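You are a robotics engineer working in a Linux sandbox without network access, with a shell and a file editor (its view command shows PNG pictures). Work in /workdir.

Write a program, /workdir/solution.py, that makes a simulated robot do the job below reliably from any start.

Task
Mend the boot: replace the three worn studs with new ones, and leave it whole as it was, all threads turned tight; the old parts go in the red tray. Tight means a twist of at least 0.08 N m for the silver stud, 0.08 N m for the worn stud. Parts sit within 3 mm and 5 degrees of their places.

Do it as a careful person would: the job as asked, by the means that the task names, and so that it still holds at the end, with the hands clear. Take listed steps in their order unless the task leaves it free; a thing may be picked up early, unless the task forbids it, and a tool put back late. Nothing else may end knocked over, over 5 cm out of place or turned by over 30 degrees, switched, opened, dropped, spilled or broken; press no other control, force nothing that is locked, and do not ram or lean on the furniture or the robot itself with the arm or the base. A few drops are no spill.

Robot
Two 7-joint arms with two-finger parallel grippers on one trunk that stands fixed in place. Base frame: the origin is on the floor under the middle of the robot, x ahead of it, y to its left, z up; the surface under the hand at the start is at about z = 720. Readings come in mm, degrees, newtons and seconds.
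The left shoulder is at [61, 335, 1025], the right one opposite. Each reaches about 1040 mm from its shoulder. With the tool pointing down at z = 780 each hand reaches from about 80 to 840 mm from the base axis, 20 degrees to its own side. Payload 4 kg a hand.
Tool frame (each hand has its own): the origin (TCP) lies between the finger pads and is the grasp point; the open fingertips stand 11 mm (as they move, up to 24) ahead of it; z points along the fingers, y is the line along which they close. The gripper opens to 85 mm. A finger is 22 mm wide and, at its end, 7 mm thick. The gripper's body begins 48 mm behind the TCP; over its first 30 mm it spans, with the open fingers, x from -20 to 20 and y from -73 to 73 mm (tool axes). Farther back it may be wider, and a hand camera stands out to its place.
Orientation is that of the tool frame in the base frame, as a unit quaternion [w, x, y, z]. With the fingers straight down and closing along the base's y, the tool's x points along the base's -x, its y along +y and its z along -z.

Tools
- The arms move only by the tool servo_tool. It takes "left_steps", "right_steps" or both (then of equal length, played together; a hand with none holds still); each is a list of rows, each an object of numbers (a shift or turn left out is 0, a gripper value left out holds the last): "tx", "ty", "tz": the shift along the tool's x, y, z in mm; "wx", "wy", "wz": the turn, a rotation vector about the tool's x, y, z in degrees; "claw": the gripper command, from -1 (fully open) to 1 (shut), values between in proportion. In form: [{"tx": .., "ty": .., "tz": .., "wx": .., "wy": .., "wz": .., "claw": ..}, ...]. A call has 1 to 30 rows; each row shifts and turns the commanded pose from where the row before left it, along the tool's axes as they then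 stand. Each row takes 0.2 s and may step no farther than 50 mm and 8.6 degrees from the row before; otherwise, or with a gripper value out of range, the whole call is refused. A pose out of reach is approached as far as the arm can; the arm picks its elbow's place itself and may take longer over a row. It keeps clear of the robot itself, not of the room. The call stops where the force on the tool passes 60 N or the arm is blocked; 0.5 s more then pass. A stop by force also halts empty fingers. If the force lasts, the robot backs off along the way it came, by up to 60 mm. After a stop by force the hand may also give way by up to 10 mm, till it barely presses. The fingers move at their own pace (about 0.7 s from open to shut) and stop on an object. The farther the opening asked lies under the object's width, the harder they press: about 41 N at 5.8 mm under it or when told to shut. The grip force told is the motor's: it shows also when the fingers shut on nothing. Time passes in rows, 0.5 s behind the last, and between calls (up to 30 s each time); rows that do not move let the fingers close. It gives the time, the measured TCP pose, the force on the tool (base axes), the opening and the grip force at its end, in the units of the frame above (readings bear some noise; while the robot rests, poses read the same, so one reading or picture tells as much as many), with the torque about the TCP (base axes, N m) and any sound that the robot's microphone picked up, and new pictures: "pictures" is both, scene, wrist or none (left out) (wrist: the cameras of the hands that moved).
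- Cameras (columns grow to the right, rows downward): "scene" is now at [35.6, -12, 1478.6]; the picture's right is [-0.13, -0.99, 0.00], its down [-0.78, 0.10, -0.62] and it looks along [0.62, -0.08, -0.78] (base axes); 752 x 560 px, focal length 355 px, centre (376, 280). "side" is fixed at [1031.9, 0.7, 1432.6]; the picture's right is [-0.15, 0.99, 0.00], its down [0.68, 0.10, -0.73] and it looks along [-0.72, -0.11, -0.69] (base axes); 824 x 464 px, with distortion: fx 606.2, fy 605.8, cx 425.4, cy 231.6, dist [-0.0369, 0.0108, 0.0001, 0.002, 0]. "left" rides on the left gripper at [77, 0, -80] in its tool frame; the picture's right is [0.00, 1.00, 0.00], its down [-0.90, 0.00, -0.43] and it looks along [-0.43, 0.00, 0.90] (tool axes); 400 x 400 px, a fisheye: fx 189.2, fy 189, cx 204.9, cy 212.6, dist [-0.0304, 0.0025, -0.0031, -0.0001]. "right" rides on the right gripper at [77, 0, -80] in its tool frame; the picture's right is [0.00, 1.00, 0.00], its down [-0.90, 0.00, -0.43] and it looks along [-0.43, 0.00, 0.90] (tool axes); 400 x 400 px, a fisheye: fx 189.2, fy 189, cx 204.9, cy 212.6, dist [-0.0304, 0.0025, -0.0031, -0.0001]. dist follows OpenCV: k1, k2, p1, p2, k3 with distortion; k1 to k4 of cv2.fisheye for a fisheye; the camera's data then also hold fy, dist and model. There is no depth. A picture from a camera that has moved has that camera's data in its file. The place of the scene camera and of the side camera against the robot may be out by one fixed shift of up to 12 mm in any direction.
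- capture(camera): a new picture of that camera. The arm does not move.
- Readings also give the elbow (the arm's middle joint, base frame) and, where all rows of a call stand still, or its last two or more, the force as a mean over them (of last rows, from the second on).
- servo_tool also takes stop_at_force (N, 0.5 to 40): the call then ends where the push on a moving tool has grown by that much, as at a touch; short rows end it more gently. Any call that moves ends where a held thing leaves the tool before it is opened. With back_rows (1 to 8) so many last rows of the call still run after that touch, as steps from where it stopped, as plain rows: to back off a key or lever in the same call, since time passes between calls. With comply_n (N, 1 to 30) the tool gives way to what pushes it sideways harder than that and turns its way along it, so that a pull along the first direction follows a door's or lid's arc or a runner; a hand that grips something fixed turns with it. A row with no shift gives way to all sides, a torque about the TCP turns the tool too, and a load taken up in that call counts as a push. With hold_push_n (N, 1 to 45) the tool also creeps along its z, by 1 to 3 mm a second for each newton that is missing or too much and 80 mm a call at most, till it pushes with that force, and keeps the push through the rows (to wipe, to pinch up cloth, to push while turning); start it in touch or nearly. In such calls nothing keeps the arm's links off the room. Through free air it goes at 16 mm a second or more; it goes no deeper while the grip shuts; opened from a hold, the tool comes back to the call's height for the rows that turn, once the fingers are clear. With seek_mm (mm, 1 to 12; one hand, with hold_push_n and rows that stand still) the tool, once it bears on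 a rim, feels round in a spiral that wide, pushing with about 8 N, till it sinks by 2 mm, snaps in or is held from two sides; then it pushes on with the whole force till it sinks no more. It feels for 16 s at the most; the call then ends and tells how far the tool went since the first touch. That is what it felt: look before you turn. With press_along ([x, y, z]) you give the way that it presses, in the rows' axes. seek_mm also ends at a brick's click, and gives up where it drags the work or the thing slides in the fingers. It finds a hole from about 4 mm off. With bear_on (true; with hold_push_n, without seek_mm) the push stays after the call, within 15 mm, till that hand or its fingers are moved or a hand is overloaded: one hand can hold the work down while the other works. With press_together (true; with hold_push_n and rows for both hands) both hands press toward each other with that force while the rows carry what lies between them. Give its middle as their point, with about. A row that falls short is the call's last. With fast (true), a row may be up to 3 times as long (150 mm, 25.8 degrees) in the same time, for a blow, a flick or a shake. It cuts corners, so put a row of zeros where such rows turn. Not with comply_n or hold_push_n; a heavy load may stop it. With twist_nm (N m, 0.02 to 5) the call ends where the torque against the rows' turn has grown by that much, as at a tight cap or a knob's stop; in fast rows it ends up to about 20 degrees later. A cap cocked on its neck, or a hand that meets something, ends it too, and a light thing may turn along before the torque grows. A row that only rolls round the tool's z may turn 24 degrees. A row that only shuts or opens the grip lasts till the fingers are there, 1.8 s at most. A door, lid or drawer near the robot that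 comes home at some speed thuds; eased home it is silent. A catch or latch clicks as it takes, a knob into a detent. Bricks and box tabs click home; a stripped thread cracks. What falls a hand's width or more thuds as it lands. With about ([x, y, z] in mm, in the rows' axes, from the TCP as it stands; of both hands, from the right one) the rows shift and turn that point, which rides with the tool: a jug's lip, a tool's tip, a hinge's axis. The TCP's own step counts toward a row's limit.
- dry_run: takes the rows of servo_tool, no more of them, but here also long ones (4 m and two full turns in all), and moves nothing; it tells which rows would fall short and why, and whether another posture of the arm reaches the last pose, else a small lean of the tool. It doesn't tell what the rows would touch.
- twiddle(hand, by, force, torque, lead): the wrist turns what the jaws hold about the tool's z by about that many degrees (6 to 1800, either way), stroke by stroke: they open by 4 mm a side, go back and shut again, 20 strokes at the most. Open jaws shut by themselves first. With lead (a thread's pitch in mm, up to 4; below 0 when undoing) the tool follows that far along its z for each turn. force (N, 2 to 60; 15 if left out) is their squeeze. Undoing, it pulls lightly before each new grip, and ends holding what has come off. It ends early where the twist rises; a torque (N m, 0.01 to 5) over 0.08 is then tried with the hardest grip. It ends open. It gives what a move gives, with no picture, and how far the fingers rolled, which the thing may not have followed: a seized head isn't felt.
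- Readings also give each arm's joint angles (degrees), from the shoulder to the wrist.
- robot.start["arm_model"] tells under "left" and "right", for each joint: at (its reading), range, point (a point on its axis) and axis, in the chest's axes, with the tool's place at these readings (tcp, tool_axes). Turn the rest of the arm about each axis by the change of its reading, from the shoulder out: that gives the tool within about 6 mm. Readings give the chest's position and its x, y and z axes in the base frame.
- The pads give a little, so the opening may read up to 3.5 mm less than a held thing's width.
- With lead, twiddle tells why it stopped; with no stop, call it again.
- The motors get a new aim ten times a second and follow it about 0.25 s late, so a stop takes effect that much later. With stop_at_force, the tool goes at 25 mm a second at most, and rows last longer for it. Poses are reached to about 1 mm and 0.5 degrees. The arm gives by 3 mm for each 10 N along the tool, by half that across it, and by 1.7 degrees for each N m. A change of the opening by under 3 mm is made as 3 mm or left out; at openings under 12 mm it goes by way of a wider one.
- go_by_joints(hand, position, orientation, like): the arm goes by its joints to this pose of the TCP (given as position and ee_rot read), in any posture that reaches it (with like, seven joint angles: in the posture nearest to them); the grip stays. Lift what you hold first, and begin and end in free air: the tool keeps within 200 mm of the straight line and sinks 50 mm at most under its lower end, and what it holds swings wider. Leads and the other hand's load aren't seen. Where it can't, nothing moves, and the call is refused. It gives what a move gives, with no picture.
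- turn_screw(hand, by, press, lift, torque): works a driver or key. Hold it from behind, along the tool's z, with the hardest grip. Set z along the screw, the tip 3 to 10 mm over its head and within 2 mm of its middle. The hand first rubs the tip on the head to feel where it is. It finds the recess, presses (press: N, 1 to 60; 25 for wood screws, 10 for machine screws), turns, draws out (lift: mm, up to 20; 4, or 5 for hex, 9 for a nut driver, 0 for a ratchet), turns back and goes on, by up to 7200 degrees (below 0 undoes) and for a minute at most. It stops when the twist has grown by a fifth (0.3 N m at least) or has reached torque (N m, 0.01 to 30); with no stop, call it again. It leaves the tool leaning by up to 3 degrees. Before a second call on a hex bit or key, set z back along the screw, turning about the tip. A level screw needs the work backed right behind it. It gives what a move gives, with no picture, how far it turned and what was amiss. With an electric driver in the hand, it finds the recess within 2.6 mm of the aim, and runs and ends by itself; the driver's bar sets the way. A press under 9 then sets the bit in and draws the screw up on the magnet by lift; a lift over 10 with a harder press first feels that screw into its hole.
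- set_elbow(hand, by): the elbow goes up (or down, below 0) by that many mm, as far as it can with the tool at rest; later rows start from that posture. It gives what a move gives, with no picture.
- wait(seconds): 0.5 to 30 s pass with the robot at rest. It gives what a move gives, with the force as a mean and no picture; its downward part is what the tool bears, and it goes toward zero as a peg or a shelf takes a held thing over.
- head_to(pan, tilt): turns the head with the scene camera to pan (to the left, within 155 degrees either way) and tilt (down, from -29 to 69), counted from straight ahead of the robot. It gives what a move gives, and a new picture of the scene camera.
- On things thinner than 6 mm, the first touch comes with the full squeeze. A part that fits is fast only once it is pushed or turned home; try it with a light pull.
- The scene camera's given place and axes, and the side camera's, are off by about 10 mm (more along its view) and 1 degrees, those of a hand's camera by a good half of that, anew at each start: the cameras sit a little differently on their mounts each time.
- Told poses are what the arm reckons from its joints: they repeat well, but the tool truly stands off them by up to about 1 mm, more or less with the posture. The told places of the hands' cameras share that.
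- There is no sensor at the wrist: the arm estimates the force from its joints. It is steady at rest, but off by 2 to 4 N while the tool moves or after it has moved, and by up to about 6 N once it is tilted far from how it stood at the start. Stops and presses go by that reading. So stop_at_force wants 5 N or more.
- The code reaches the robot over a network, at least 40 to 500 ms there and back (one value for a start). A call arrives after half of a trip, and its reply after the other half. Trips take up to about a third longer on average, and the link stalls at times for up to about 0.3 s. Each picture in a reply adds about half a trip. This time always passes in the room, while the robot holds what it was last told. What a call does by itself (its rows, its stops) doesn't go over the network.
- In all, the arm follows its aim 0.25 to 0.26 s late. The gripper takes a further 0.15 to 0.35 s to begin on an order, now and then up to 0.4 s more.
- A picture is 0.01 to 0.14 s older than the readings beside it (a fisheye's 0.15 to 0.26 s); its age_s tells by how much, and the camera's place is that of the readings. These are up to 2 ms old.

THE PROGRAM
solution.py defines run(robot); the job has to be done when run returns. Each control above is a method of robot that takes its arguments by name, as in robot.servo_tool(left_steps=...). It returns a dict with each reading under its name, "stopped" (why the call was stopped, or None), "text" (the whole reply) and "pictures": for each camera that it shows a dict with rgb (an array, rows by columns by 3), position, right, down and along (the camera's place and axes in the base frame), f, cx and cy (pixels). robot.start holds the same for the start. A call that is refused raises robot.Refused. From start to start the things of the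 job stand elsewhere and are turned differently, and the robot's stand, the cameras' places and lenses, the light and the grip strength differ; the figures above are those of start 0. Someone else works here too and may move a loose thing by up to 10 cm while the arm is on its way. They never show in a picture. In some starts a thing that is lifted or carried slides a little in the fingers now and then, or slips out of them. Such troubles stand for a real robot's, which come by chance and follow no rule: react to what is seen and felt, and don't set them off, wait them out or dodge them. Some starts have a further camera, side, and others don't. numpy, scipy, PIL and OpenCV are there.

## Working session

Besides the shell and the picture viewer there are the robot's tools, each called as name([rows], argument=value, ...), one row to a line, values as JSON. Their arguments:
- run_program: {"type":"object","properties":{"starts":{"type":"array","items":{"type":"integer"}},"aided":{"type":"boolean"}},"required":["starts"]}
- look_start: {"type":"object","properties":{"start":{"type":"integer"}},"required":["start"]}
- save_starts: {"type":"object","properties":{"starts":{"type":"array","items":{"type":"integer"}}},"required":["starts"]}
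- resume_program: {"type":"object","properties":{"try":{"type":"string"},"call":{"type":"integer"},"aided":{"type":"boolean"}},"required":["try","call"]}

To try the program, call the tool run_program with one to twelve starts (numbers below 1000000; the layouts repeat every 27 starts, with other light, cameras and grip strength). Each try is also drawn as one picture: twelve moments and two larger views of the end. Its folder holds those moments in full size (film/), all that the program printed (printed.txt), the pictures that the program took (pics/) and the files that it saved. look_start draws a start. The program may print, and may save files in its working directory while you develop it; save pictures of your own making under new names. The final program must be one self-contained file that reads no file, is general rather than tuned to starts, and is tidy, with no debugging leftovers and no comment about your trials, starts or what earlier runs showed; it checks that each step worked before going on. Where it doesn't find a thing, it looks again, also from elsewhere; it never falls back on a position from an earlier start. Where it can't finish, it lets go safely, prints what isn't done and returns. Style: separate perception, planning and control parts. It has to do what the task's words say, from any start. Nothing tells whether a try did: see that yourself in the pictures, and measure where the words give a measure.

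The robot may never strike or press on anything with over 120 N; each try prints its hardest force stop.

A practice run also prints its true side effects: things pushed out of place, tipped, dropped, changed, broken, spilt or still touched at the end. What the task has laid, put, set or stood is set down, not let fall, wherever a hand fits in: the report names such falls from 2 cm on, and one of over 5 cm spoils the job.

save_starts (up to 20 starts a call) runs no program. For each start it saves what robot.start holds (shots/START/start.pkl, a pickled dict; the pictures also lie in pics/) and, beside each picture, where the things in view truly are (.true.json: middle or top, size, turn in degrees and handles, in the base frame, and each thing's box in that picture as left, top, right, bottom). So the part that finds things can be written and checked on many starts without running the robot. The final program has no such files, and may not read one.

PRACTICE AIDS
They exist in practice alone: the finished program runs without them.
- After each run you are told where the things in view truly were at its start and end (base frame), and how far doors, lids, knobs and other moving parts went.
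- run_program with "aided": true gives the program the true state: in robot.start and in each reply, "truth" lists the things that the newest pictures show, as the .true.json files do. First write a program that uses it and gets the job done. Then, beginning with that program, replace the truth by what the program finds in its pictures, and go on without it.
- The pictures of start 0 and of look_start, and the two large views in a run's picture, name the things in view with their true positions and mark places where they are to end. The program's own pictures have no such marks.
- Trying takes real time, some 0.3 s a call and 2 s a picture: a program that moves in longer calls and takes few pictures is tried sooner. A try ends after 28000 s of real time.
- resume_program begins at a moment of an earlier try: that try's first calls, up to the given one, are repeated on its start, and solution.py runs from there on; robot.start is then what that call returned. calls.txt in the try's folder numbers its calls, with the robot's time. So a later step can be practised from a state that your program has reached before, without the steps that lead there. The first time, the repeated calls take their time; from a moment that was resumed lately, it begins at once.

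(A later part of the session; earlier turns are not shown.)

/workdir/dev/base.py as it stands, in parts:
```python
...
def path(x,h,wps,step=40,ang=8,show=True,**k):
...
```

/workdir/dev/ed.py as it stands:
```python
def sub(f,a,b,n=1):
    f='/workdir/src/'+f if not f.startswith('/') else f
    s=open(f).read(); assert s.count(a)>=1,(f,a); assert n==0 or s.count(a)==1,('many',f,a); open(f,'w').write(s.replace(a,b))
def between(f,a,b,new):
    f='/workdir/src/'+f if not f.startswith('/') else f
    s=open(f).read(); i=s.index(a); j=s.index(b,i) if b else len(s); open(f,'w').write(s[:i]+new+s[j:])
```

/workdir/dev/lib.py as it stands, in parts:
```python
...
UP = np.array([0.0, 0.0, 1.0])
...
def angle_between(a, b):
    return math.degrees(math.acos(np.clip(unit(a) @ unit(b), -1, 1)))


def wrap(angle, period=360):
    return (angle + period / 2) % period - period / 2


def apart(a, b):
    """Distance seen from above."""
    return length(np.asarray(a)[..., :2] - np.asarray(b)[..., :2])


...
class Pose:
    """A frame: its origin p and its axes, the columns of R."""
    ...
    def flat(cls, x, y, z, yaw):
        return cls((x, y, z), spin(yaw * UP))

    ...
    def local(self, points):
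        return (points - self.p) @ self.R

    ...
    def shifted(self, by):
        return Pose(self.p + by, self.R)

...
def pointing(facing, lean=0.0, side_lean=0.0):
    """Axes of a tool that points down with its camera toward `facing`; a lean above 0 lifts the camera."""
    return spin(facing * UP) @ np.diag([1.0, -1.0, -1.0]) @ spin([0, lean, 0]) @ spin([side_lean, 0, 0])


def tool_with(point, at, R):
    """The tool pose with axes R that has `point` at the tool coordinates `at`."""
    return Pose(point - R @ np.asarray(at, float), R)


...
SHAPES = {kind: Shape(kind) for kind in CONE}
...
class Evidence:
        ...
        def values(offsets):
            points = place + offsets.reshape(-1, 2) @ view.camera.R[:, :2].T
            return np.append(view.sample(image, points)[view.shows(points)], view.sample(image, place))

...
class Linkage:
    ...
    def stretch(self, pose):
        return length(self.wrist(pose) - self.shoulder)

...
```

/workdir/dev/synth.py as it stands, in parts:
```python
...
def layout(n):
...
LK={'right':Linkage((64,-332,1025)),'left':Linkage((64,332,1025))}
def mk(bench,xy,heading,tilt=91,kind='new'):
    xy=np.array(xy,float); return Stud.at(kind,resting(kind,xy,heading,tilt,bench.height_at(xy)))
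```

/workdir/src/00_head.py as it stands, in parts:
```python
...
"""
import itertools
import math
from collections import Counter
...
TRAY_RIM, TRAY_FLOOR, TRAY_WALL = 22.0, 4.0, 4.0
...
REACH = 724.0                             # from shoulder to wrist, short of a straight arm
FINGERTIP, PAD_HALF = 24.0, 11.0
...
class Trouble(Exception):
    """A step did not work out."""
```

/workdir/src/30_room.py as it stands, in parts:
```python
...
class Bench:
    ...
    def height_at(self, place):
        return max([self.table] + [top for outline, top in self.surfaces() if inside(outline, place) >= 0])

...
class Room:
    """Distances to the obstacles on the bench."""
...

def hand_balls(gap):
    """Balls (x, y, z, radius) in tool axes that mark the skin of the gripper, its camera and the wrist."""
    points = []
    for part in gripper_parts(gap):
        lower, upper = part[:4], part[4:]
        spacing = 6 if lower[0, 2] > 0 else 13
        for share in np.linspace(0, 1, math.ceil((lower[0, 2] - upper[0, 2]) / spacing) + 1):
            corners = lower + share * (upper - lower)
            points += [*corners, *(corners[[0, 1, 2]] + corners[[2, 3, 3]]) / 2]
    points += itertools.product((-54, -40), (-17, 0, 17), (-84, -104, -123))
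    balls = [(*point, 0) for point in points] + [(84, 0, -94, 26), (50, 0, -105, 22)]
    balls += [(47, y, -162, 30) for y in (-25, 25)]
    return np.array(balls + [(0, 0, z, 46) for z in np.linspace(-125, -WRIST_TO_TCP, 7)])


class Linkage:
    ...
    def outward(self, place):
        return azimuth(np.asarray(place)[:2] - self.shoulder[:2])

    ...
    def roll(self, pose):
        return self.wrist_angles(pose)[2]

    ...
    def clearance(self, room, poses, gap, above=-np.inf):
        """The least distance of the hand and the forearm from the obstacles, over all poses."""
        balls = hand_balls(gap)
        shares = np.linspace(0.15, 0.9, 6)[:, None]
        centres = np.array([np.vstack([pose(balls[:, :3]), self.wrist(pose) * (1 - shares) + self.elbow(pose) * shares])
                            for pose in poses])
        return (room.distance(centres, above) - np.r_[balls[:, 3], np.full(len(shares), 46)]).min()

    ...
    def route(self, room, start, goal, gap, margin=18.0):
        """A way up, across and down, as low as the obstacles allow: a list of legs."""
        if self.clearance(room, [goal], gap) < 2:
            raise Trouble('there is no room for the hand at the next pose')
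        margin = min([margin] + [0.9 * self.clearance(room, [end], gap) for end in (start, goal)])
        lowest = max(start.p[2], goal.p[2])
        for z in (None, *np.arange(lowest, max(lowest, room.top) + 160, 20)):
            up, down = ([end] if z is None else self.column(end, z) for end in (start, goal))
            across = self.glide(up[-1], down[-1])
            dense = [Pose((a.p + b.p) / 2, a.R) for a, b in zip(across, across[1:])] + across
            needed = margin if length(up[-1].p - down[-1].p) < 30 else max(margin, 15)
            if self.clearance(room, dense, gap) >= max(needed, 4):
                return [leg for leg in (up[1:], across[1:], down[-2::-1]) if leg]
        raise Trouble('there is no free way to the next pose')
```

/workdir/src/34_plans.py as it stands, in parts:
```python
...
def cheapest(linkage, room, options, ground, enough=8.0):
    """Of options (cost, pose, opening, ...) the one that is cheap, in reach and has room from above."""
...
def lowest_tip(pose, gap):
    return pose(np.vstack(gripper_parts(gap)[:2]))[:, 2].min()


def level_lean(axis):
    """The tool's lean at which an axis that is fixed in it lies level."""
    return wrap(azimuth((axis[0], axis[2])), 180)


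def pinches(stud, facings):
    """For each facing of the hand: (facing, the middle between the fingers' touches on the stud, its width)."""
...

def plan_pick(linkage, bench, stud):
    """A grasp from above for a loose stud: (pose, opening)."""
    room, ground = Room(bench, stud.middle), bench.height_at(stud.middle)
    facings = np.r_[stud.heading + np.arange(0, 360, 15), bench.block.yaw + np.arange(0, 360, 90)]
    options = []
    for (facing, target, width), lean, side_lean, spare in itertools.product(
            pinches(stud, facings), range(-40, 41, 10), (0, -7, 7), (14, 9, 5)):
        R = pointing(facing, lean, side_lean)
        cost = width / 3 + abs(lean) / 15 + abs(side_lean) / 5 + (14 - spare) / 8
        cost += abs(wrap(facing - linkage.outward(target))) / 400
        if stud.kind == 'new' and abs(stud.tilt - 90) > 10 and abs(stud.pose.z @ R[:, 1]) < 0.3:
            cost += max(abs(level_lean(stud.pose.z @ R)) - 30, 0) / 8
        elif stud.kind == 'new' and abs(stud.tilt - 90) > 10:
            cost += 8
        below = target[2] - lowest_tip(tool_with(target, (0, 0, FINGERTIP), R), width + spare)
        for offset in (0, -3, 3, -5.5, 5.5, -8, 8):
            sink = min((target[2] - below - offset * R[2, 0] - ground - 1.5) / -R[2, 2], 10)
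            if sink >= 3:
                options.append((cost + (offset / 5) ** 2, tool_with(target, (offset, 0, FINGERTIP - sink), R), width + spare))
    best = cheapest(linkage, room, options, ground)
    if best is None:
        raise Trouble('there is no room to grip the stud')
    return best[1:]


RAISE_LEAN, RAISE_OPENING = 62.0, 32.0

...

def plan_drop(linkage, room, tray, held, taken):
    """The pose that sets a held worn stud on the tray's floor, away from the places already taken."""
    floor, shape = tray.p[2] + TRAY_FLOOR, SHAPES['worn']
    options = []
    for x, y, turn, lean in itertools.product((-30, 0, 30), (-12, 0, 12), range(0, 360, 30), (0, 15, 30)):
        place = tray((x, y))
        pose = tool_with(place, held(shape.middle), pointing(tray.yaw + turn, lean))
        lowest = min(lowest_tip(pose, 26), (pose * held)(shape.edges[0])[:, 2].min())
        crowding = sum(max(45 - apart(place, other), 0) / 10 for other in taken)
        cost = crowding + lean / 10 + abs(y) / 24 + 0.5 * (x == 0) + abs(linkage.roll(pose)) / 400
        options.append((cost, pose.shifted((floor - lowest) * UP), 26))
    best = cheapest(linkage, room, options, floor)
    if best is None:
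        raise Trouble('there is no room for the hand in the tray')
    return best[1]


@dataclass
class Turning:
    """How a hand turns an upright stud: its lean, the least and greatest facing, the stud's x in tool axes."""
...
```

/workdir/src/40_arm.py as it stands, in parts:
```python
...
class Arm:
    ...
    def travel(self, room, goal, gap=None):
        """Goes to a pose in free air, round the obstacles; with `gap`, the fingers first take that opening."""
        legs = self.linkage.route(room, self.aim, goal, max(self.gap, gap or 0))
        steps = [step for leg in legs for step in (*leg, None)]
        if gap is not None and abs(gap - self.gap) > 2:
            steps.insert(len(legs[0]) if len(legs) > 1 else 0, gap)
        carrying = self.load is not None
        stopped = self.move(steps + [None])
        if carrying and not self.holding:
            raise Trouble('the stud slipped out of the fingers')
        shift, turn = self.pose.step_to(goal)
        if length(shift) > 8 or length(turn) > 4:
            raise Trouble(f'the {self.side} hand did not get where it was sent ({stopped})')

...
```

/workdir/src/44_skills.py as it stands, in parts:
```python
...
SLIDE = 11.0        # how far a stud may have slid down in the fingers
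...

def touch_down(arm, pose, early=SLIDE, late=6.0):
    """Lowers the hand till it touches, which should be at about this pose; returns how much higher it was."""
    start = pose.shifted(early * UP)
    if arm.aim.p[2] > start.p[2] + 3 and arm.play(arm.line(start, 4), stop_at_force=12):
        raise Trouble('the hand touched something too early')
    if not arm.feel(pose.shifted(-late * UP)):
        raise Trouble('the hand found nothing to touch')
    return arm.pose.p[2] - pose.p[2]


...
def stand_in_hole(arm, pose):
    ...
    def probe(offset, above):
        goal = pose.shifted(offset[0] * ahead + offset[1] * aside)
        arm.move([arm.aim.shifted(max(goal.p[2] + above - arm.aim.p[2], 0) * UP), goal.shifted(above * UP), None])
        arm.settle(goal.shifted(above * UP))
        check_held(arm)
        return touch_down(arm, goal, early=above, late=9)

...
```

```bash
cd /workdir && awk '/ t 106[0-9]\./{f=1} f' runs/019_start0/trace.txt | grep -v "held travel" | cut -c1-210 | head -24; echo ......; grep -n "tray_contents\|plan_drop\|find_tray\|touch_down" runs/019_start0/trace.txt | cut -c1-200 | tail -50
```

```text
  . servo l 3  t 1061.2 [643.3, 95.2, 883.0] F [0.3, -1.8, -0.7] Mz 0.06 g 17.2 J [31, 52, 23, 57, -18, 74, -139]  
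  . servo l 5 {'stop_at_force': 9} t 1063.0 [643.7, 95.3, 893.8] F [-3.1, 0.5, -1.0] Mz 0.03 g 17.2 J [31, 52, 23, 56, -18, 75, -139]  
  . servo l 1  t 1063.9 [643.6, 95.2, 893.2] F [-2.8, 0.8, -1.0] Mz 0.03 g 17.2 J [31, 52, 23, 56, -18, 75, -139]  
  = comes_free True
>> put_in_tray
>> look_in_tray
  . servo l 28  t 1070.5 [451.9, 119.4, 836.1] F [1.4, -1.4, -2.4] Mz 0.14 g 17.2 J [18, 35, -14, 103, 12, 44, -10]  
  = find_tray (array([528.3,  80. , 729. ]), 159)
  = tray_contents [[556.0, 70.0, 741.0], [500.0, 93.0, 741.0]]
  = plan_drop [500.3  91.  759.5] f-21 lean0
  . servo l 4  t 1073.6 [499.9, 91.2, 799.2] F [-0.8, -1.4, -2.9] Mz 0.11 g 17.2 J [22, 43, -11, 94, 11, 44, -16]  
  = tray_contents [[496.0, 94.0, 741.0], [554.0, 70.0, 741.0]]
  . servo l 2  t 1075.5 [500.0, 91.3, 790.4] F [0.0, -0.7, -1.7] Mz 0.1 g 17.2 J [22, 44, -11, 94, 11, 43, -16]  
  . servo l 5 {'stop_at_force': 12} t 1077.6 [503.4, 88.5, 777.2] F [-0.5, 0.6, 0.2] Mz 0.19 g 16.8 J [22, 45, -10, 94, 11, 41, -16] stopped in row 5 (left hand): the force on the tool changed by as much as was
!! touch_down the hand touched something too early
!! put_in_tray the hand touched something too early
!! remove_worn the hand touched something too early
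!! advance the hand touched something too early
  . servo l 2 {'stop_at_force': 15} t 1079.8 [503.1, 88.9, 806.9] F [-0.1, -1.4, 0.7] Mz 0.02 g 16.8 J [22, 42, -11, 93, 11, 45, -16]  
>> recover stray
>> survey
  . servo l 7  t 1082.1 [582.1, 35.7, 975.7] F [-3.5, -2.3, 0.5] Mz 0.21 g 16.8 J [19, 28, -15, 90, 12, 38, -9]  
  . servo l 8  t 1085.2 [718.8, 175.7, 924.1] F [-1.7, -2.3, -1.9] Mz 0.31 g 16.8 J [8, 40, -9, 78, 10, 37, -6]  
  . servo l 7  t 1088.2 [726.0, -9.6, 925.1] F [-2.8, -1.4, -0.8] Mz 0.11 g 16.8 J [22, 50, -11, 58, 12, 48, -6]  
......
508:  = touch_down 0.5
511:  = touch_down -2.9
582:  = find_tray (array([528.3,  80. , 729. ]), 159)
583:  = tray_contents [[556.0, 70.0, 741.0], [500.0, 93.0, 741.0]]
584:  = plan_drop [500.3  91.  759.5] f-21 lean0
587:  = tray_contents [[496.0, 94.0, 741.0], [554.0, 70.0, 741.0]]
590:!! touch_down the hand touched something too early
613:  = find_tray (array([527.9,  78.8, 729. ]), 158)
620:  = find_tray (array([528.1,  80. , 729. ]), 158)
621:  = tray_contents [[556.0, 70.0, 741.0], [504.0, 88.0, 741.0]]
622:  = plan_drop [500.2  91.1 759.5] f-52 lean0
625:  = tray_contents [[488.0, 111.0, 741.0], [555.0, 72.0, 741.0], [504.0, 88.0, 741.0]]
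628:!! touch_down the hand touched something too early
650:  = find_tray (array([527.8,  78.7, 729. ]), 158)
657:  = find_tray (array([528.3,  80. , 729. ]), 158)
658:  = tray_contents [[556.0, 70.0, 741.0], [505.0, 87.0, 741.0]]
659:  = plan_drop [500.4  91.  759.5] f-52 lean0
662:  = tray_contents [[488.0, 110.0, 741.0], [555.0, 72.0, 741.0], [504.0, 88.0, 741.0]]
665:!! touch_down the hand touched something too early
687:  = find_tray (array([528.1,  78.7, 729. ]), 158)
694:  = find_tray (array([528.3,  79.9, 729. ]), 158)
695:  = tray_contents [[556.0, 70.0, 741.0], [505.0, 86.0, 741.0]]
696:  = plan_drop [556.1  68.8 759.5] f-172 lean0
699:  = tray_contents [[558.0, 71.0, 741.0], [506.0, 87.0, 741.0], [536.0, 41.0, 741.0]]
703:  = touch_down 15.8
704:  = tray_contents [[570.0, 68.0, 741.0], [506.0, 87.0, 741.0]]
739:  = touch_down -1.1
780:  = find_tray (array([527.6,  78.9, 729. ]), 158)
786:  = find_tray (array([528.2,  79.9, 729. ]), 158)
787:  = tray_contents [[564.0, 69.0, 741.0], [505.0, 87.0, 741.0]]
792:  = find_tray (array([528.2,  79.7, 729. ]), 158)
793:  = tray_contents [[564.0, 68.0, 741.0], [505.0, 87.0, 741.0]]
831:  = find_tray (array([528.3,  79.2, 729. ]), 158)
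837:  = find_tray (array([528.2,  80.3, 729. ]), 158)
838:  = tray_contents [[564.0, 69.0, 741.0], [506.0, 87.0, 741.0]]
873:  = find_tray (array([527.8,  79.1, 729. ]), 158)
879:  = find_tray (array([528.3,  80. , 729. ]), 158)
880:  = tray_contents [[564.0, 69.0, 741.0], [505.0, 87.0, 741.0]]
910:  = find_tray (array([527.9,  78.9, 729. ]), 158)
916:  = find_tray (array([528.2,  80.1, 729. ]), 158)
917:  = tray_contents [[564.0, 69.0, 741.0], [505.0, 87.0, 741.0]]
940:  = find_tray (array([527.8,  78.9, 729. ]), 159)
946:  = find_tray (array([527.8,  79.8, 729. ]), 159)
947:  = tray_contents [[564.0, 68.0, 741.0], [505.0, 87.0, 741.0]]
970:  = find_tray (array([527.8,  78.9, 729. ]), 159)
976:  = find_tray (array([527.7,  79.8, 729. ]), 159)
977:  = tray_contents [[564.0, 69.0, 741.0], [505.0, 87.0, 741.0]]
1015:  = find_tray (array([528.5,  79.7, 729. ]), 158)
1021:  = find_tray (array([528.3,  80. , 729. ]), 158)
1022:  = tray_contents [[564.0, 69.0, 741.0], [505.0, 87.0, 741.0]]
```

```bash
cd /workdir && awk '/ t 8[4-6][0-9]\./{f=1} f' runs/019_start58/trace.txt | grep -v "held travel" | cut -c1-210 | head -24; ls runs/019_start0 runs/019_start0/film; cat dev/d16.py dev/data.py
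```

```text
  . servo r 4 {'stop_at_force': 12} t 840.1 [519.8, -90.4, 780.5] F [-0.8, 0.5, 2.5] Mz 0.08 g 22.4 J [0, 58, -51, 89, 51, 58, 117]  
  . servo r 17 {'stop_at_force': 6.0} t 844.0 [519.9, -89.9, 769.6] F [0.2, 0.4, 3.8] Mz -0.03 g 22.4 J [1, 59, -50, 89, 51, 57, 116] stopped in row 16 (right hand): the force on the tool changed by as much as 
  = touch_down -0.5
  . servo r 4  t 845.8 [519.4, -90.8, 804.2] F [-0.2, -0.1, -0.3] Mz -0.15 g 31.6 J [0, 56, -52, 88, 49, 60, 118]  
>> examine_new
>> examine new
  . servo r 16  t 850.3 [513.9, -115.7, 810.6] F [0.4, 0.6, -0.1] Mz -0.09 g 36.0 J [7, 46, -30, 92, 28, 49, 36]  
  . servo r 16  t 854.3 [494.6, -79.1, 810.9] F [0.9, -1.4, -0.1] Mz -0.14 g 35.6 J [30, 41, 1, 93, -1, 45, -56]  
  = fit_block (array([ 516. , -115.9,  742. ]), -90.2, array([ 4.7, -0.9,  1.5, -0. , -0.3, -0. ]))
  = search  new [514.7 -89.2 750.3] h-71 t91 s1.22
  = examine new [514.7 -89.2 750.3] h-71 t91 s1.22
>> raise_stud
  . servo r 22  t 860.4 [521.0, -106.7, 788.7] F [-0.7, -0.8, 1.8] Mz -0.21 g 31.6 J [-34, 90, -70, 80, 18, 59, 97]  
>> still_there
  = follow new [514.4 -90.3 750.5] h-71 t91 s1.24
  . servo r 2  t 861.6 [521.1, -108.0, 785.5] F [0.8, -1.7, 1.3] Mz -0.1 g 32.0 J [-35, 90, -70, 81, 18, 58, 98]  
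  . servo r 2  t 862.6 [520.2, -108.0, 785.5] F [1.7, -1.7, 1.2] Mz -0.03 g 32.0 J [-35, 90, -70, 81, 18, 58, 98]  
  . servo r 2  t 863.7 [520.8, -108.1, 786.4] F [-0.7, -2.0, 1.0] Mz -0.23 g 32.0 J [-35, 90, -70, 80, 18, 58, 97]  
  . servo r 5 {'stop_at_force': 12} t 865.3 [521.0, -108.3, 768.0] F [0.8, -2.0, 3.9] Mz -0.05 g 31.6 J [-34, 91, -69, 80, 18, 58, 98]  
  . servo r 10 {'stop_at_force': 6.0} t 867.9 [521.0, -108.8, 761.9] F [0.2, -2.1, 8.9] Mz -0.1 g 31.6 J [-34, 92, -69, 79, 18, 58, 99]  
!! touch_down the hand found nothing to touch
!! raise_stud the hand found nothing to touch
!! stand_new_stud the hand found nothing to touch
!! advance the hand found nothing to touch
runs/019_start0:
calls.txt
film
film.png
log.pkl
pics
printed.txt
solution.py
trace.txt

runs/019_start0/film:
00_0s.png
01_61s.png
02_106s.png
03_168s.png
04_273s.png
05_431s.png
06_604s.png
07_845s.png
08_1053s.png
09_1302s.png
10_1528s.png
11_1873s.png
from data import *
import re
def run16(d):
    """log with views remounted as in the run, and a bench per entry from truth"""
    L=load(d); tr=open(d+'/trace.txt').read()
    ms=[np.array([float(x) for x in m.split(',')]) for m in re.findall(r'= fit_block \(array\(.*?\), [-\d.]+, array\(\[(.*?)\]\)\)',tr)]
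    for e in L:
        if e['cam']=='right': e['view']=view(e,ms[1])
    return [e for e in L if 'view' in e]
def groups(L,tag):
    out=[];cur=[]
    for e in L:
        if e['tag']==tag: cur.append(e)
        elif cur: out.append(cur); cur=[]
    return out+([cur] if cur else [])
import pickle,glob,re
from lib import *
from PIL import Image, ImageDraw
def load(d):
    L=pickle.load(open(d+'/log.pkl','rb'))
    for e in L:
        st=e['state']; h=e['cam']
        if h in('left','right'):
            w,x,y,z=st[h+'_ee_rot']; e['tool']=Pose(st[h+'_position'],Rotation.from_quat([x,y,z,w]).as_matrix()); e['gap']=st[h+'_finger_gap']
    return L
def view(e,mount=None): return View(e['pic'],mount,e.get('tool'),e.get('gap',85))
def runs(pat='01[345]'): return [d for d in sorted(glob.glob(f'/workdir/runs/{pat}_start*')) if len(glob.glob(d+'/pics/*right.png'))>15]
def things(L,name):
    s={}
    for e in L:
        for t in e['truth'] or []:
            if t['name']==name: s[tuple(np.round(np.array(t.get('centre',t.get('top')))/8))]=t
    return list(s.values())
def sheet(ims,cols,out='/workdir/m1.png',labels=None):
    ims=[np.clip(m,0,255).astype('u1') for m in ims]; ims=[np.dstack([m]*3) if m.ndim==2 else m for m in ims]
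    h=max(m.shape[0] for m in ims); w=max(m.shape[1] for m in ims)
    W=Image.new('RGB',(w*cols,h*((len(ims)+cols-1)//cols)))
    for i,m in enumerate(ims):
        m=Image.fromarray(m)
        if labels: ImageDraw.Draw(m).text((2,2),str(labels[i]),fill=(255,0,255))
        W.paste(m,((i%cols)*w,(i//cols)*h))
    W.save(out)
def crop(v,P,r=24,s=4,pts=None,img=None):
    u=v.project(np.array(P,float)).round()
    M=np.array([[1/s,0,u[0]-r],[0,1/s,u[1]-r]])
    m=cv2.warpAffine(v.rgb if img is None else img,M,(2*r*s,2*r*s),flags=cv2.INTER_CUBIC|cv2.WARP_INVERSE_MAP)
    m=np.clip(m,0,255).astype('u1'); m=np.dstack([m]*3) if m.ndim==2 else m.copy()
    if pts is not None:
        for q in ((v.project(pts)-u+r)*s).round().astype(int).reshape(-1,2):
            if 0<=q[0]<2*r*s and 0<=q[1]<2*r*s: m[q[1],q[0]]=(0,255,0)
    return m
import os
def setup(d):
    L=load(d)
    f=d+'/cal.pkl'
    if not os.path.exists(f):
        sc,boot=search_boot(view(L[1]),852)
        V=[view(e) for e in L if e['tag'] in ('block','survey','over')]
        block,m=fit_block(V,boot*Pose.flat(*BLOCK_FROM_BOOT,BLOCK_TOP-SOLE_TOP,0))
        pickle.dump((block.p,block.yaw,m),open(f,'wb'))
    p,yaw,m=pickle.load(open(f,'rb')); block=Pose.flat(*p,yaw)
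    boot=block*Pose.flat(*BLOCK_FROM_BOOT,BLOCK_TOP-SOLE_TOP,0).inverse()
    for e in L[1:]: e['view']=view(e,m)
    return L,Bench(720,boot,block),m
def studs(L):
    S=[t for t in things(L,'silver stud') if t['centre'][2]<800]; out=[]
    for tag in ('stud0','stud1','stud2'):
        V=[e['view'] for e in L if e['tag']==tag]
        if V: out.append((min(S,key=lambda t:sum(apart(v.tool.p,t['centre']) for v in V)),V))
    return out
```

```bash
cd /workdir && awk '/ t 134[7-9]\./{f=1} f' runs/019_start0/trace.txt | grep "examine \|find_studs\|plan_pick\|follow\|!! [a-z_]* the" | grep -v ">>\|clear_stray" | cut -c1-330 | head -40
```

```text
  = find_studs []
  = find_studs ['worn [442.5 -17.1 728.7] h9 t87 s1.20', 'worn [441.6  -2.  728.4] h-3 t91 s1.09', 'worn [ 460.8 -119.2  737.8] h11 t91 s0.87', 'worn [ 460.4 -209.2  737.6] h10 t91 s0.79', 'worn [445.2 -45.5 728.8] h-2 t94 s0.89', 'worn [ 462.8 -171.6  738.2] h1 t94 s0.75']
  = examine worn [440.8  -4.5 729. ] h-0 t95 s0.98
  = plan_pick ('[433.3  -4.5 745.5] f-0 lean0', np.float64(33.60000000000001))
  = follow worn [439.5  -3.6 728.8] h-2 t95 s1.11
!! pick the fingers shut to 0 mm, which is not a stud
  = find_studs []
  = find_studs ['worn [442.7 -19.2 728.4] h9 t88 s1.16', 'worn [ 4.415e+02 -4.000e-01  7.287e+02] h2 t93 s1.06', 'worn [ 463.  -172.1  738.1] h-2 t93 s0.76', 'worn [444.5 -52.7 728.6] h2 t94 s0.86', 'worn [ 460.2 -203.2  737.5] h4 t91 s0.77', 'worn [ 460.4 -153.1  738. ] h11 t92 s0.63', 'worn [ 464.3 -102.   737.4] h1 t92 s0.70'
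  = examine worn [440.5  -2.  728.6] h1 t96 s1.10
  = plan_pick ('[435.5  -2.1 745.5] f1 lean0', np.float64(33.60000000000001))
  = follow worn [ 4.399e+02 -6.000e-01  7.289e+02] h2 t96 s1.06
!! pick the fingers shut to 0 mm, which is not a stud
  = find_studs []
  = find_studs ['worn [442.3 -16.8 727.9] h9 t88 s1.11', 'worn [441.3   9.1 728.6] h-1 t92 s1.13', 'worn [444.5 -37.8 728.7] h-4 t93 s0.95', 'worn [ 461.  -173.3  737.9] h13 t92 s0.79', 'worn [ 460.1 -203.7  737.8] h5 t91 s0.76']
  = examine worn [440.8 -25.1 729. ] h2 t97 s0.91
  = plan_pick ('[433.3 -25.3 745.5] f2 lean0', np.float64(33.60000000000001))
  = follow worn [440.7 -21.1 729. ] h20 t97 s0.96
!! still_there the stud is no longer where it was
!! pick the stud is no longer where it was
  = find_studs []
  = find_studs ['worn [442.3 -18.1 728.5] h-4 t88 s1.07', 'worn [441.3   8.1 728.6] h-2 t92 s1.14', 'worn [444.1 -38.6 727.7] h-3 t90 s0.92', 'worn [ 459.9 -205.7  737.5] h5 t91 s0.80', 'worn [ 462.8 -171.5  738.2] h2 t95 s0.72', 'worn [ 462.8 -151.8  738. ] h2 t95 s0.60']
  = examine None
  = find_studs []
  = find_studs ['worn [442.6 -17.  728.4] h10 t88 s1.17', 'worn [441.2   7.2 728.7] h2 t94 s1.10', 'worn [445.  -40.4 728.6] h-3 t94 s0.92', 'worn [ 461.9 -171.1  737.9] h-1 t93 s0.74', 'worn [ 459.9 -197.3  737.7] h5 t91 s0.80', 'worn [ 464.  -103.1  737.1] h1 t91 s0.72', 'worn [ 462.5 -154.4  738.1] h4 t95 s0.60']
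  = examine None
  = find_studs []
  = find_studs ['worn [442.5 -20.5 728.3] h8 t87 s1.18', 'worn [442.7  17.6 729. ] h15 t94 s1.10', 'worn [443.9  -5.  729.9] h-165 t110 s1.02', 'worn [ 460.3 -209.6  737.6] h10 t91 s0.80', 'worn [ 462.9 -173.4  738.5] h1 t94 s0.76', 'worn [444.8 -44.4 728.6] h-4 t93 s0.85', 'worn [ 460.3 -124.6  737.5] h-9 t90 s0.60']
  = examine worn [440.7   5.8 729. ] h0 t96 s1.02
  = plan_pick ('[433.2   5.8 745.5] f0 lean0', np.float64(33.6))
  = follow worn [439.5   8.2 728.9] h5 t96 s1.10
!! pick the fingers shut to 0 mm, which is not a stud
  = find_studs []
  = find_studs ['worn [442.6 -17.  728.5] h12 t89 s1.15', 'worn [442.   18.3 728.7] h3 t92 s1.12', 'worn [441.5   2.4 728.6] h2 t93 s1.11', 'worn [444.6 -37.9 728.4] h-1 t93 s0.94', 'worn [ 460.7 -208.6  737.6] h10 t91 s0.77', 'worn [ 463.  -165.4  737.9] h1 t94 s0.72']
  = examine worn [440.7  -4.2 728.8] h1 t95 s0.98
  = plan_pick ('[435.7  -4.3 745.5] f1 lean0', np.float64(33.60000000000001))
  = follow worn [440.3  -3.9 728.9] h4 t95 s1.04
!! pick the fingers shut to 0 mm, which is not a stud
```

View /workdir/runs/019_start0/film/09_1302s.png

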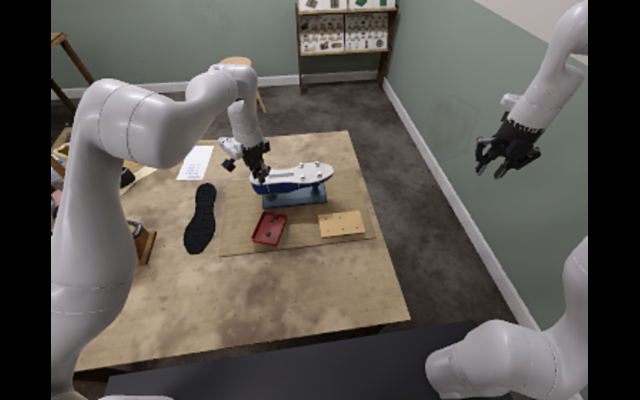

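```bash
cd /workdir && grep -H "= examine worn" runs/01[6-9]_start*/trace.txt | grep -v "019_start0" | cut -c1-200 | head -20; echo; grep -H "= examine new" runs/019_start*/trace.txt | sed 's/.* s//' | sort -n | awk '{a[NR]=$1} END{print a[1],a[2],a[3],a[int(NR/10)],a[int(NR/2)],a[NR],NR}'; awk '/ t 48[0-9]\./{f=1} f' runs/019_start64/trace.txt | grep -v "held travel" | cut -c1-210 | head -14;  awk '/ t 94[0-9]\./{f=1} f' runs/019_start64/trace.txt | grep -v "held travel" | cut -c1-210 | head -48 | tail -30
```

```text
1.08 1.14 1.15 1.17 1.26 1.84 128
  . servo r 3  t 480.9 [642.0, -107.0, 912.8] F [1.3, 1.0, -1.7] Mz -0.24 g 24.8 J [13, 51, -20, 55, 15, 76, -28]  
>> advance 3
>> stand_new_stud
>> examine_new
>> examine new
  . servo r 21  t 486.9 [753.0, 52.1, 858.3] F [3.9, 1.4, -1.1] Mz -0.07 g 36.0 J [29, 66, 2, 32, -2, 64, -142]  
  . servo r 25  t 492.8 [740.7, 4.6, 846.2] F [1.0, 2.4, 0.8] Mz -0.16 g 36.0 J [22, 67, -15, 32, 15, 70, -4]  
  . servo r 23  t 498.3 [788.5, -28.7, 829.3] F [1.2, 0.0, -0.7] Mz -0.02 g 36.0 J [16, 71, -31, 30, 32, 67, 115]  
  = search  new [758.6  11.1 737.5] h80 t91 s1.30
  = examine new [758.6  11.1 737.5] h80 t91 s1.30
>> pick
!! plan_pick there is no room to grip the stud
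!! pick there is no room to grip the stud
!! stand_new_stud there is no room to grip the stud
  . servo r 9  t 977.2 [432.8, -269.6, 931.3] F [2.9, 2.1, -0.8] Mz -0.28 g 85.2 J [-5, 8, -15, 125, 5, 30, -5]  
  . servo r 7  t 979.5 [446.9, -88.2, 929.7] F [2.6, -0.1, -0.1] Mz -0.07 g 85.2 J [15, 18, -21, 114, 14, 31, -13]  
  . servo r 7  t 981.8 [465.4, 100.5, 926.1] F [3.2, 0.7, -0.3] Mz 0.03 g 85.2 J [33, 32, -21, 94, 21, 34, -17]  
  = search_boot (0.85, array([668. , -16. , 852.1]))
  = fit_block (array([ 516.8, -165.1,  741.1]), -90.0, array([ 3.8, -1.9,  0.5,  0. ,  0.3, -0.2]))
  = find_tray (array([515.1, 154.4, 729.1]), 90)
  = find_studs ['new [761.9  14.  738.8] h-130 t37 s0.99']
>> advance 4
>> stand_new_stud
>> examine_new
>> examine new
!! examine there is no room for the hand at the next pose
!! examine_new there is no room for the hand at the next pose
!! stand_new_stud there is no room for the hand at the next pose
!! advance there is no room for the hand at the next pose
  . servo r 2 {'stop_at_force': 15} t 992.5 [464.9, 100.3, 957.2] F [1.6, 0.9, -0.6] Mz -0.14 g 85.2 J [31, 30, -24, 91, 21, 39, -17]  
>> recover 4
  . servo r 2  t 993.5 [465.4, 100.1, 980.6] F [3.4, 1.5, -0.3] Mz -0.19 g 85.2 J [30, 29, -25, 89, 20, 43, -15]  
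  . go_by r 0 {'position': [447.23384, -519.77712, 1020.0], 'orientation': [0.0, 0.975577224394438, -0.219656730474722, 0.0], 'like': [-25.377743861349156, 18.265309426767235, 0.0, 89.28366456535288, 0.0, 72.45
>> survey
  . servo r 15  t 1000.5 [581.2, -59.8, 972.4] F [2.2, 1.7, 0.2] Mz -0.07 g 85.2 J [17, 27, -16, 93, 13, 37, -10]  
  . servo r 8  t 1003.0 [732.3, 115.3, 923.6] F [1.6, 2.1, 1.2] Mz -0.09 g 85.2 J [30, 61, -14, 35, 14, 60, -5]  
  . servo r 7  t 1005.3 [725.5, -71.1, 925.6] F [4.3, 2.2, 0.5] Mz -0.23 g 85.2 J [15, 45, -12, 68, 13, 43, -7]  
  . servo r 7  t 1007.5 [695.8, -253.8, 925.5] F [2.8, 2.9, -0.9] Mz -0.4 g 85.2 J [0, 36, -11, 86, 12, 34, -9]  
  . servo r 9  t 1010.2 [433.0, -269.8, 931.1] F [3.3, 1.5, -0.3] Mz -0.13 g 85.2 J [-6, 9, -16, 125, 4, 30, -3]  
  . servo r 7  t 1012.5 [447.5, -87.9, 928.8] F [0.7, -0.9, 0.1] Mz -0.05 g 85.2 J [15, 18, -22, 114, 14, 31, -13]  
  . servo r 7  t 1014.8 [465.6, 100.1, 926.4] F [1.9, 0.2, -1.0] Mz 0.03 g 85.2 J [33, 32, -21, 94, 21, 34, -17]  
  = search_boot (0.85, array([668. , -16. , 852.1]))
  = fit_block (array([ 516.8, -165. ,  741.1]), -89.9, array([ 3.8, -1.9,  0.5,  0. ,  0.3, -0.2]))
  = find_tray (array([515.5, 154.5, 729.1]), 90)
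```

```bash
cd /workdir && grep "find_studs" runs/019_start64/trace.txt | head -3 | cut -c1-400; cat dev/t_pick.py; cd dev && python -c "
from synth import *
for n in range(27):
    b,S=layout(n)
    print(n,b.boot.p[:2].round(),round(b.boot.yaw),'tray',b.tray and b.boot.local(b.tray.p)[:2].round(),[(*b.boot.local(np.array(t['centre']))[:2].round().astype(int).tolist(),) for t in S], [round(min(L.stretch(Pose(np.array(t['centre'])+24*UP,pointing(0))) for L in LK.values())) for t in S])
"
```

```text
  = find_studs ['new [532.7 -55.7 737.8] h61 t89 s1.34', 'new [ 577.3 -244.2  737.8] h-33 t89 s1.25', 'new [758.4  11.7 737.5] h83 t90 s1.03']
  = find_studs ['new [532.8 -63.2 740.1] h2 t180 s1.85', 'new [ 577.8 -244.6  737.8] h-31 t89 s1.15', 'new [761.2  14.4 738.6] h-130 t37 s0.98']
  = find_studs ['new [533.2 -63.6 740.1] h58 t180 s1.81', 'new [758.8  11.6 737.4] h83 t89 s1.02']
from synth import *
import time,sys
from multiprocessing import Pool
def one(n):
    bench,S=layout(n); out=[]; T=0
    bench.loose=[mk(bench,t['centre'][:2],0) for t in S]
    for t in S:
        r=''
        for h in range(0,180,20):
            st=mk(bench,t['centre'][:2],h+180*(h%40>0))
            lk=min(LK.values(),key=lambda l:apart(l.shoulder,st.middle)); t0=time.process_time()
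            room=Room(bench,st.middle); g=bench.height_at(st.middle)
            try: p,o=plan_pick(lk,room,st,g); c=lk.clearance(room,[p],o,g+1); r+='.' if c>4 else str(int(c))
            except Trouble: r+='X'
            T=max(T,time.process_time()-t0)
        out.append(f"{bench.boot.local(np.array(t['centre']))[:2].round().astype(int)} {r}")
    return f"{n} t{T:.1f} "+' | '.join(o for o in out if not o.endswith('.'*9))
with Pool(os.cpu_count() if (os:=__import__('os')) else 1) as p:
    for r in p.imap(one,range(27)): print(r)
0 [665. -15.] -90 tray [ -94. -137.] [(239, -75), (165, -90), (7, -183)] [534, 535, 522]
1 [665. -15.] -90 tray [-170. -150.] [(203, 42), (-42, -134), (10, -147)] [655, 560, 550]
2 [665. -15.] -90 tray [ -83. -149.] [(162, -83), (258, -173), (178, -205)] [543, 435, 422]
3 [ 585. -435.] 90 tray [ -26. -143.] [(86, 131), (249, -59), (63, -121)] [392, 600, 645]
4 [665.  35.] -90 tray [ -37. -153.] [(241, -145), (-41, 102), (171, -41)] [475, 750, 595]
5 [665. -15.] -90 tray [-170. -150.] [(-86, -143), (-1, -170), (137, -89)] [529, 538, 545]
6 [ 585. -435.] 90 tray [-170. -150.] [(68, 138), (44, 77), (-79, -86)] [386, 450, 635]
7 [ 715. -115.] -90 tray [-170. -150.] [(221, 22), (271, -67), (133, -230)] [675, 588, 431]
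8 [665. -15.] -90 tray [-170. -150.] [(251, -186), (149, 93), (43, -187)] [423, 715, 499]
9 [ 585. -435.] 90 tray [-170. -150.] [(-136, 110), (85, -89), (-61, -127)] [478, 612, 670]
10 [665. -15.] -90 tray [-170. -150.] [(40, -133), (-26, 92), (230, -89)] [546, 765, 521]
11 [665. -15.] -90 tray [-170. -150.] [(271, -95), (108, -89), (-27, -178)] [509, 555, 532]
12 [665. -15.] -90 tray [-170. -150.] [(172, 80), (96, -213), (-52, -116)] [698, 449, 569]
13 [665. -15.] -90 tray [-170. -150.] [(-16, -105), (42, -128), (181, -89)] [598, 549, 532]
14 [665. -15.] -90 tray [-170. -150.] [(278, -156), (-79, -155), (65, -102)] [448, 522, 561]
15 [ 743. -269.] -135 tray [-101. -146.] [(57, -104), (168, 75), (125, 93)] [575, 624, 664]
16 [665. -15.] -90 tray [-170. -150.] [(258, -132), (172, -37), (194, -206)] [475, 584, 416]
17 [665. -15.] -90 tray [ -88. -148.] [(-130, -75), (150, -206), (174, -71)] [571, 431, 551]
18 [ 585. -435.] 90 tray [-109. -140.] [(110, 89), (114, -87), (-9, -119)] [434, 610, 651]
19 [ 665. -115.] -90 tray [-170. -150.] [(67, -101), (-8, 92), (-10, -138)] [524, 730, 518]
20 [665. -15.] -90 tray [ -29. -161.] [(88, -82), (125, 148), (141, -84)] [569, 774, 548]
21 [ 665. -115.] -90 tray [-170. -150.] [(-184, 41), (242, -80), (35, -85)] [695, 524, 549]
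22 [ 665. -215.] -90 tray [ -41. -153.] [(-186, -71), (182, 47), (129, 89)] [612, 653, 692]
23 [665. -15.] -90 tray [ -61. -148.] [(50, -152), (144, 78), (189, -210)] [524, 702, 414]
24 [ 585. -435.] 90 tray [-108. -139.] [(-7, -174), (154, -94), (105, 93)] [705, 619, 430]
25 [665.  35.] -90 tray [-170. -150.] [(225, -67), (-18, -97), (249, -158)] [554, 578, 461]
26 [665.  35.] -90 tray [-170. -150.] [(199, -90), (-73, -103), (-32, -159)] [540, 548, 517]
```

```bash
cd /workdir && cat > /tmp/e1.py <<'E'
import sys; sys.path.insert(0,'/workdir/dev')
from ed import *
sub('00_head.py','import itertools\n','import functools\nimport itertools\n')
# cached hand model
sub('30_room.py','def hand_balls(gap):','@functools.lru_cache\ndef hand_balls(gap):')
sub('30_room.py','balls = hand_balls(gap)','balls = hand_balls(math.ceil(gap))')
sub('30_room.py',"if self.clearance(room, [goal], gap) < 2:","if self.clearance(room, [goal], gap) < 0.5:")
between('34_plans.py','def plan_pick(','RAISE_LEAN, RAISE_OPENING','''def pinch_cost(stud, R, width):
    """How poor a grip is with these tool axes: wide, or holding a new stud so that it cannot be laid flat."""
    cost = width / 3
    if stud.kind == 'new' and abs(stud.tilt - 90) > 10:
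        cost += max(abs(level_lean(stud.pose.z @ R)) - 30, 0) / 8 if abs(stud.pose.z @ R[:, 1]) < 0.3 else 8
    return cost


def plan_pick(linkage, bench, stud):
    """A grasp from above for a loose stud, as (pose, opening), or None.

    Where room is short, the stud lies off the middle of the pads, or nearer to one finger, which sweeps it in.
    """
    room, ground = Room(bench, stud.middle), bench.height_at(stud.middle)
    facings = np.r_[stud.heading + np.arange(0, 360, 15), bench.block.yaw + np.arange(0, 360, 90)]
    spreads = [(14, 0), (9, 0), (5, 0), (8, 8), (8, -8), (8, 16), (8, -16)]
    options = []
    for (facing, target, width), lean, side_lean in itertools.product(
            pinches(stud, facings), (0, *np.outer((5, 10, 20, 30, 40), (-1, 1)).flat), (0, -7, 7)):
        R = pointing(facing, lean, side_lean)
        if linkage.stretch(tool_with(target, (0, 0, FINGERTIP), R)) > REACH + 15:
            continue
        cost = pinch_cost(stud, R, width) + abs(lean) / 15 + abs(side_lean) / 5
        cost += abs(wrap(facing - linkage.outward(target))) / 400
        for (spare, aside), along in itertools.product(spreads, (0, -3, 3, -5.5, 5.5, -8, 8)):
            opening = width + spare + 2 * abs(aside)
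            dip = PAD_HALF * abs(R[2, 0]) + (opening / 2 + 7.5) * abs(R[2, 1]) + along * R[2, 0] + aside * R[2, 1]
            sink = min((target[2] - dip - ground - 1.5) / -R[2, 2], 10)
            if sink >= 3:
                options.append((cost + (14 - spare) / 8 + abs(aside) / 8 + (along / 5) ** 2,
                                tool_with(target, (along, aside, FINGERTIP - sink), R), opening))
    best = cheapest(linkage, room, options, ground)
    return best and best[1:]


''')
between('34_plans.py','def plan_drop(','@dataclass\nclass Turning','''def plan_drop(linkage, room, tray, held, taken):
    """The pose that sets a held worn stud on the tray's floor, away from the places already taken."""
    floor, shape, opening = tray.p[2] + TRAY_FLOOR, SHAPES['worn'], 26
    options = []
    for x, y in itertools.product((-34, -17, 0, 17, 34), (-18, -9, 0, 9, 18)):
        place = tray((x, y))
        nearest = min([50] + [apart(place, other) for other in taken])
        for turn, lean in itertools.product(range(0, 360, 30), (0, 15, 30)) if nearest > 24 else ():
            pose = tool_with(place, held(shape.middle), pointing(tray.yaw + turn, lean))
            lowest = min(lowest_tip(pose, opening), (pose * held)(shape.edges[0])[:, 2].min())
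            cost = (50 - nearest) / 10 + lean / 10 - math.hypot(x, y) / 30 + abs(linkage.roll(pose)) / 400
            options.append((cost, pose.shifted((floor - lowest) * UP), opening))
    best = cheapest(linkage, room, options, floor)
    if best is None:
        raise Trouble('there is no room for the hand in the tray')
    return best[1]


''')
sub('44_skills.py','def touch_down(arm, pose, early=SLIDE, late=6.0):','def touch_down(arm, pose, early=SLIDE, late=14.0):')
sub('44_skills.py','touch_down(arm, goal, early=above, late=9)','touch_down(arm, goal, early=above)')
sub('40_arm.py','''        legs = self.linkage.route(room, self.aim, goal, max(self.gap, gap or 0))
        steps = [step for leg in legs for step in (*leg, None)]
        if gap is not None and abs(gap - self.gap) > 2:
            steps.insert(len(legs[0]) if len(legs) > 1 else 0, gap)
''','''        legs = self.linkage.route(room, self.aim, goal, gap or self.gap)
        steps = [step for leg in legs for step in (*leg, None)]
        if gap is not None and abs(gap - self.gap) > 2:
            steps.insert(len(legs[0]) if len(legs) > 1 and gap > self.gap else 0, gap)
''')
E
python /tmp/e1.py && ./build.sh lib && cat > dev/t_pick.py <<'E'
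from synth import *
import time,sys,os
from multiprocessing import Pool
def one(n):
    bench,S=layout(n); out=[]; T=0
    bench.loose=[mk(bench,t['centre'][:2],0) for t in S]
    for t in S:
        r=''
        if abs(bench.boot.local(np.array(t['centre']))[1])>125 and n!=20: continue
        for h in range(0,180,30):
            st=mk(bench,t['centre'][:2],h+180*(h%60>0))
            lk=min(LK.values(),key=lambda l:max(apart(l.shoulder,st.middle),apart(l.shoulder,bench.block.p))-15*(l is LK['right'])); t0=time.process_time()
            room=Room(bench,st.middle); g=bench.height_at(st.middle)
            b=plan_pick(lk,bench,st)
            if b:
                p,o=b; c=lk.clearance(room,[p],o,g+1); l=p.local(st.middle)
                r+=' .' if c>6 and o<38 else f' c{c:.0f}o{o:.0f}l{angle_between(p.z,-UP):.0f}'
            else: r+=' X'
            T=max(T,time.process_time()-t0)
        out.append(f"{bench.boot.local(np.array(t['centre']))[:2].round().astype(int)} {r}")
    return f"{n} t{T:.1f} "+' | '.join(o for o in out if not o.endswith(' .'*6))
with Pool(2) as p:
    for r in p.imap(one,[int(a) for a in sys.argv[1:]] or range(27)): print(r,flush=True)
E
cd dev && time python t_pick.py
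```

```text
0 t4.4 [165 -90]  c4o34l7 c4o35l7 c5o37l7 c6o36l7 . .
1 t0.4 [203  42]  . . . c6o34l0 . .
2 t4.3 [162 -83]  . c8o45l5 c5o37l5 . c11o47l5 c6o35l5
3 t5.6 [  63 -121]  c3o36l0 c5o45l10 c5o44l10 c2o34l0 c4o35l0 c4o37l0
4 t1.6 [171 -41]  . c6o35l10 c6o34l10 . . .
5 t2.2 [137 -89]  c5o34l5 c5o35l5 c5o37l5 c6o36l5 c5o37l5 c5o35l5
6 t13.1 [44 77]  . c5o34l40 c3o25l30 c3o26l30 . .
7 t9.0 [271 -67]  c5o36l5 c3o37l0 c3o35l0 c3o34l0 c3o35l0 c3o37l0
8 t0.4 
9 t2.9 [ 85 -89]  . . . . c4o37l10 c4o36l10
10 t5.6 [-26  92]  c2o63l20 c1o62l20 c1o36l12 c3o61l20 c3o62l20 c2o63l20
11 t23.5 [271 -95]  c5o36l5 c3o37l0 c3o35l0 c3o34l0 c3o35l0 c3o37l0 | [108 -89]  c1o44l5 c1o45l5 c2o63l5 c3o62l5 c1o47l5 c1o30l10
12 t0.5 
13 t0.7 [181 -89]  c5o34l0 c5o35l0 c6o37l0 . . .
14 t8.8 [  65 -102]  c4o36l5 c4o35l5 c4o35l5 c5o36l5 c4o37l5 c5o37l5
15 t10.0 [  57 -104]  c6o34l9 c6o35l9 c6o37l9 c6o36l9 c6o46l10 c4o35l9 | [125  93]  . . c6o36l5 . . .
16 t1.5 [172 -37]  . c6o35l10 c6o34l10 . . .
17 t3.5 [-130  -75]  . . . . c6o37l10 c5o35l10 | [174 -71]  . . . c5o29l0 . .
18 t3.6 [114 -87]  c4o34l10 c4o35l10 c4o37l10 . c5o37l10 c4o35l10
19 t9.9 [  67 -101]  c5o46l5 c4o35l5 c4o35l5 c4o36l5 c5o37l5 c4o37l5 | [-8 92]  c4o36l5 c3o34l7 c6o60l5 c6o61l5 c4o37l9 c4o36l5
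20 t26.8 [ 88 -82]  c2o34l10 c2o35l10 c1o37l10 c9o46l40 c2o37l10 c9o45l40 | [141 -84]  . . . c6o36l5 . .
21 t13.8 [-184   41]  c1o45l40 c1o28l41 c1o62l40 c1o63l40 c1o26l40 c2o60l30 | [ 35 -85]  . c5o28l20 c4o32l20 . c4o30l20 c5o35l20
22 t1.0 [182  47]  . . . . . c6o34l10
23 t1.2 
24 t4.3 [154 -94]  . . . c5o36l0 c4o37l0 c4o35l0 | [105  93]  . . c4o36l20 . . .
25 t1.0 
26 t1.3 [199 -90]  c4o34l0 c4o35l0 c5o37l0 c6o36l0 . . | [ -73 -103]  c5o34l0 c5o35l0 . c6o36l0 . .
real	7m15.114s
user	14m16.207s
sys	0m0.407s
```

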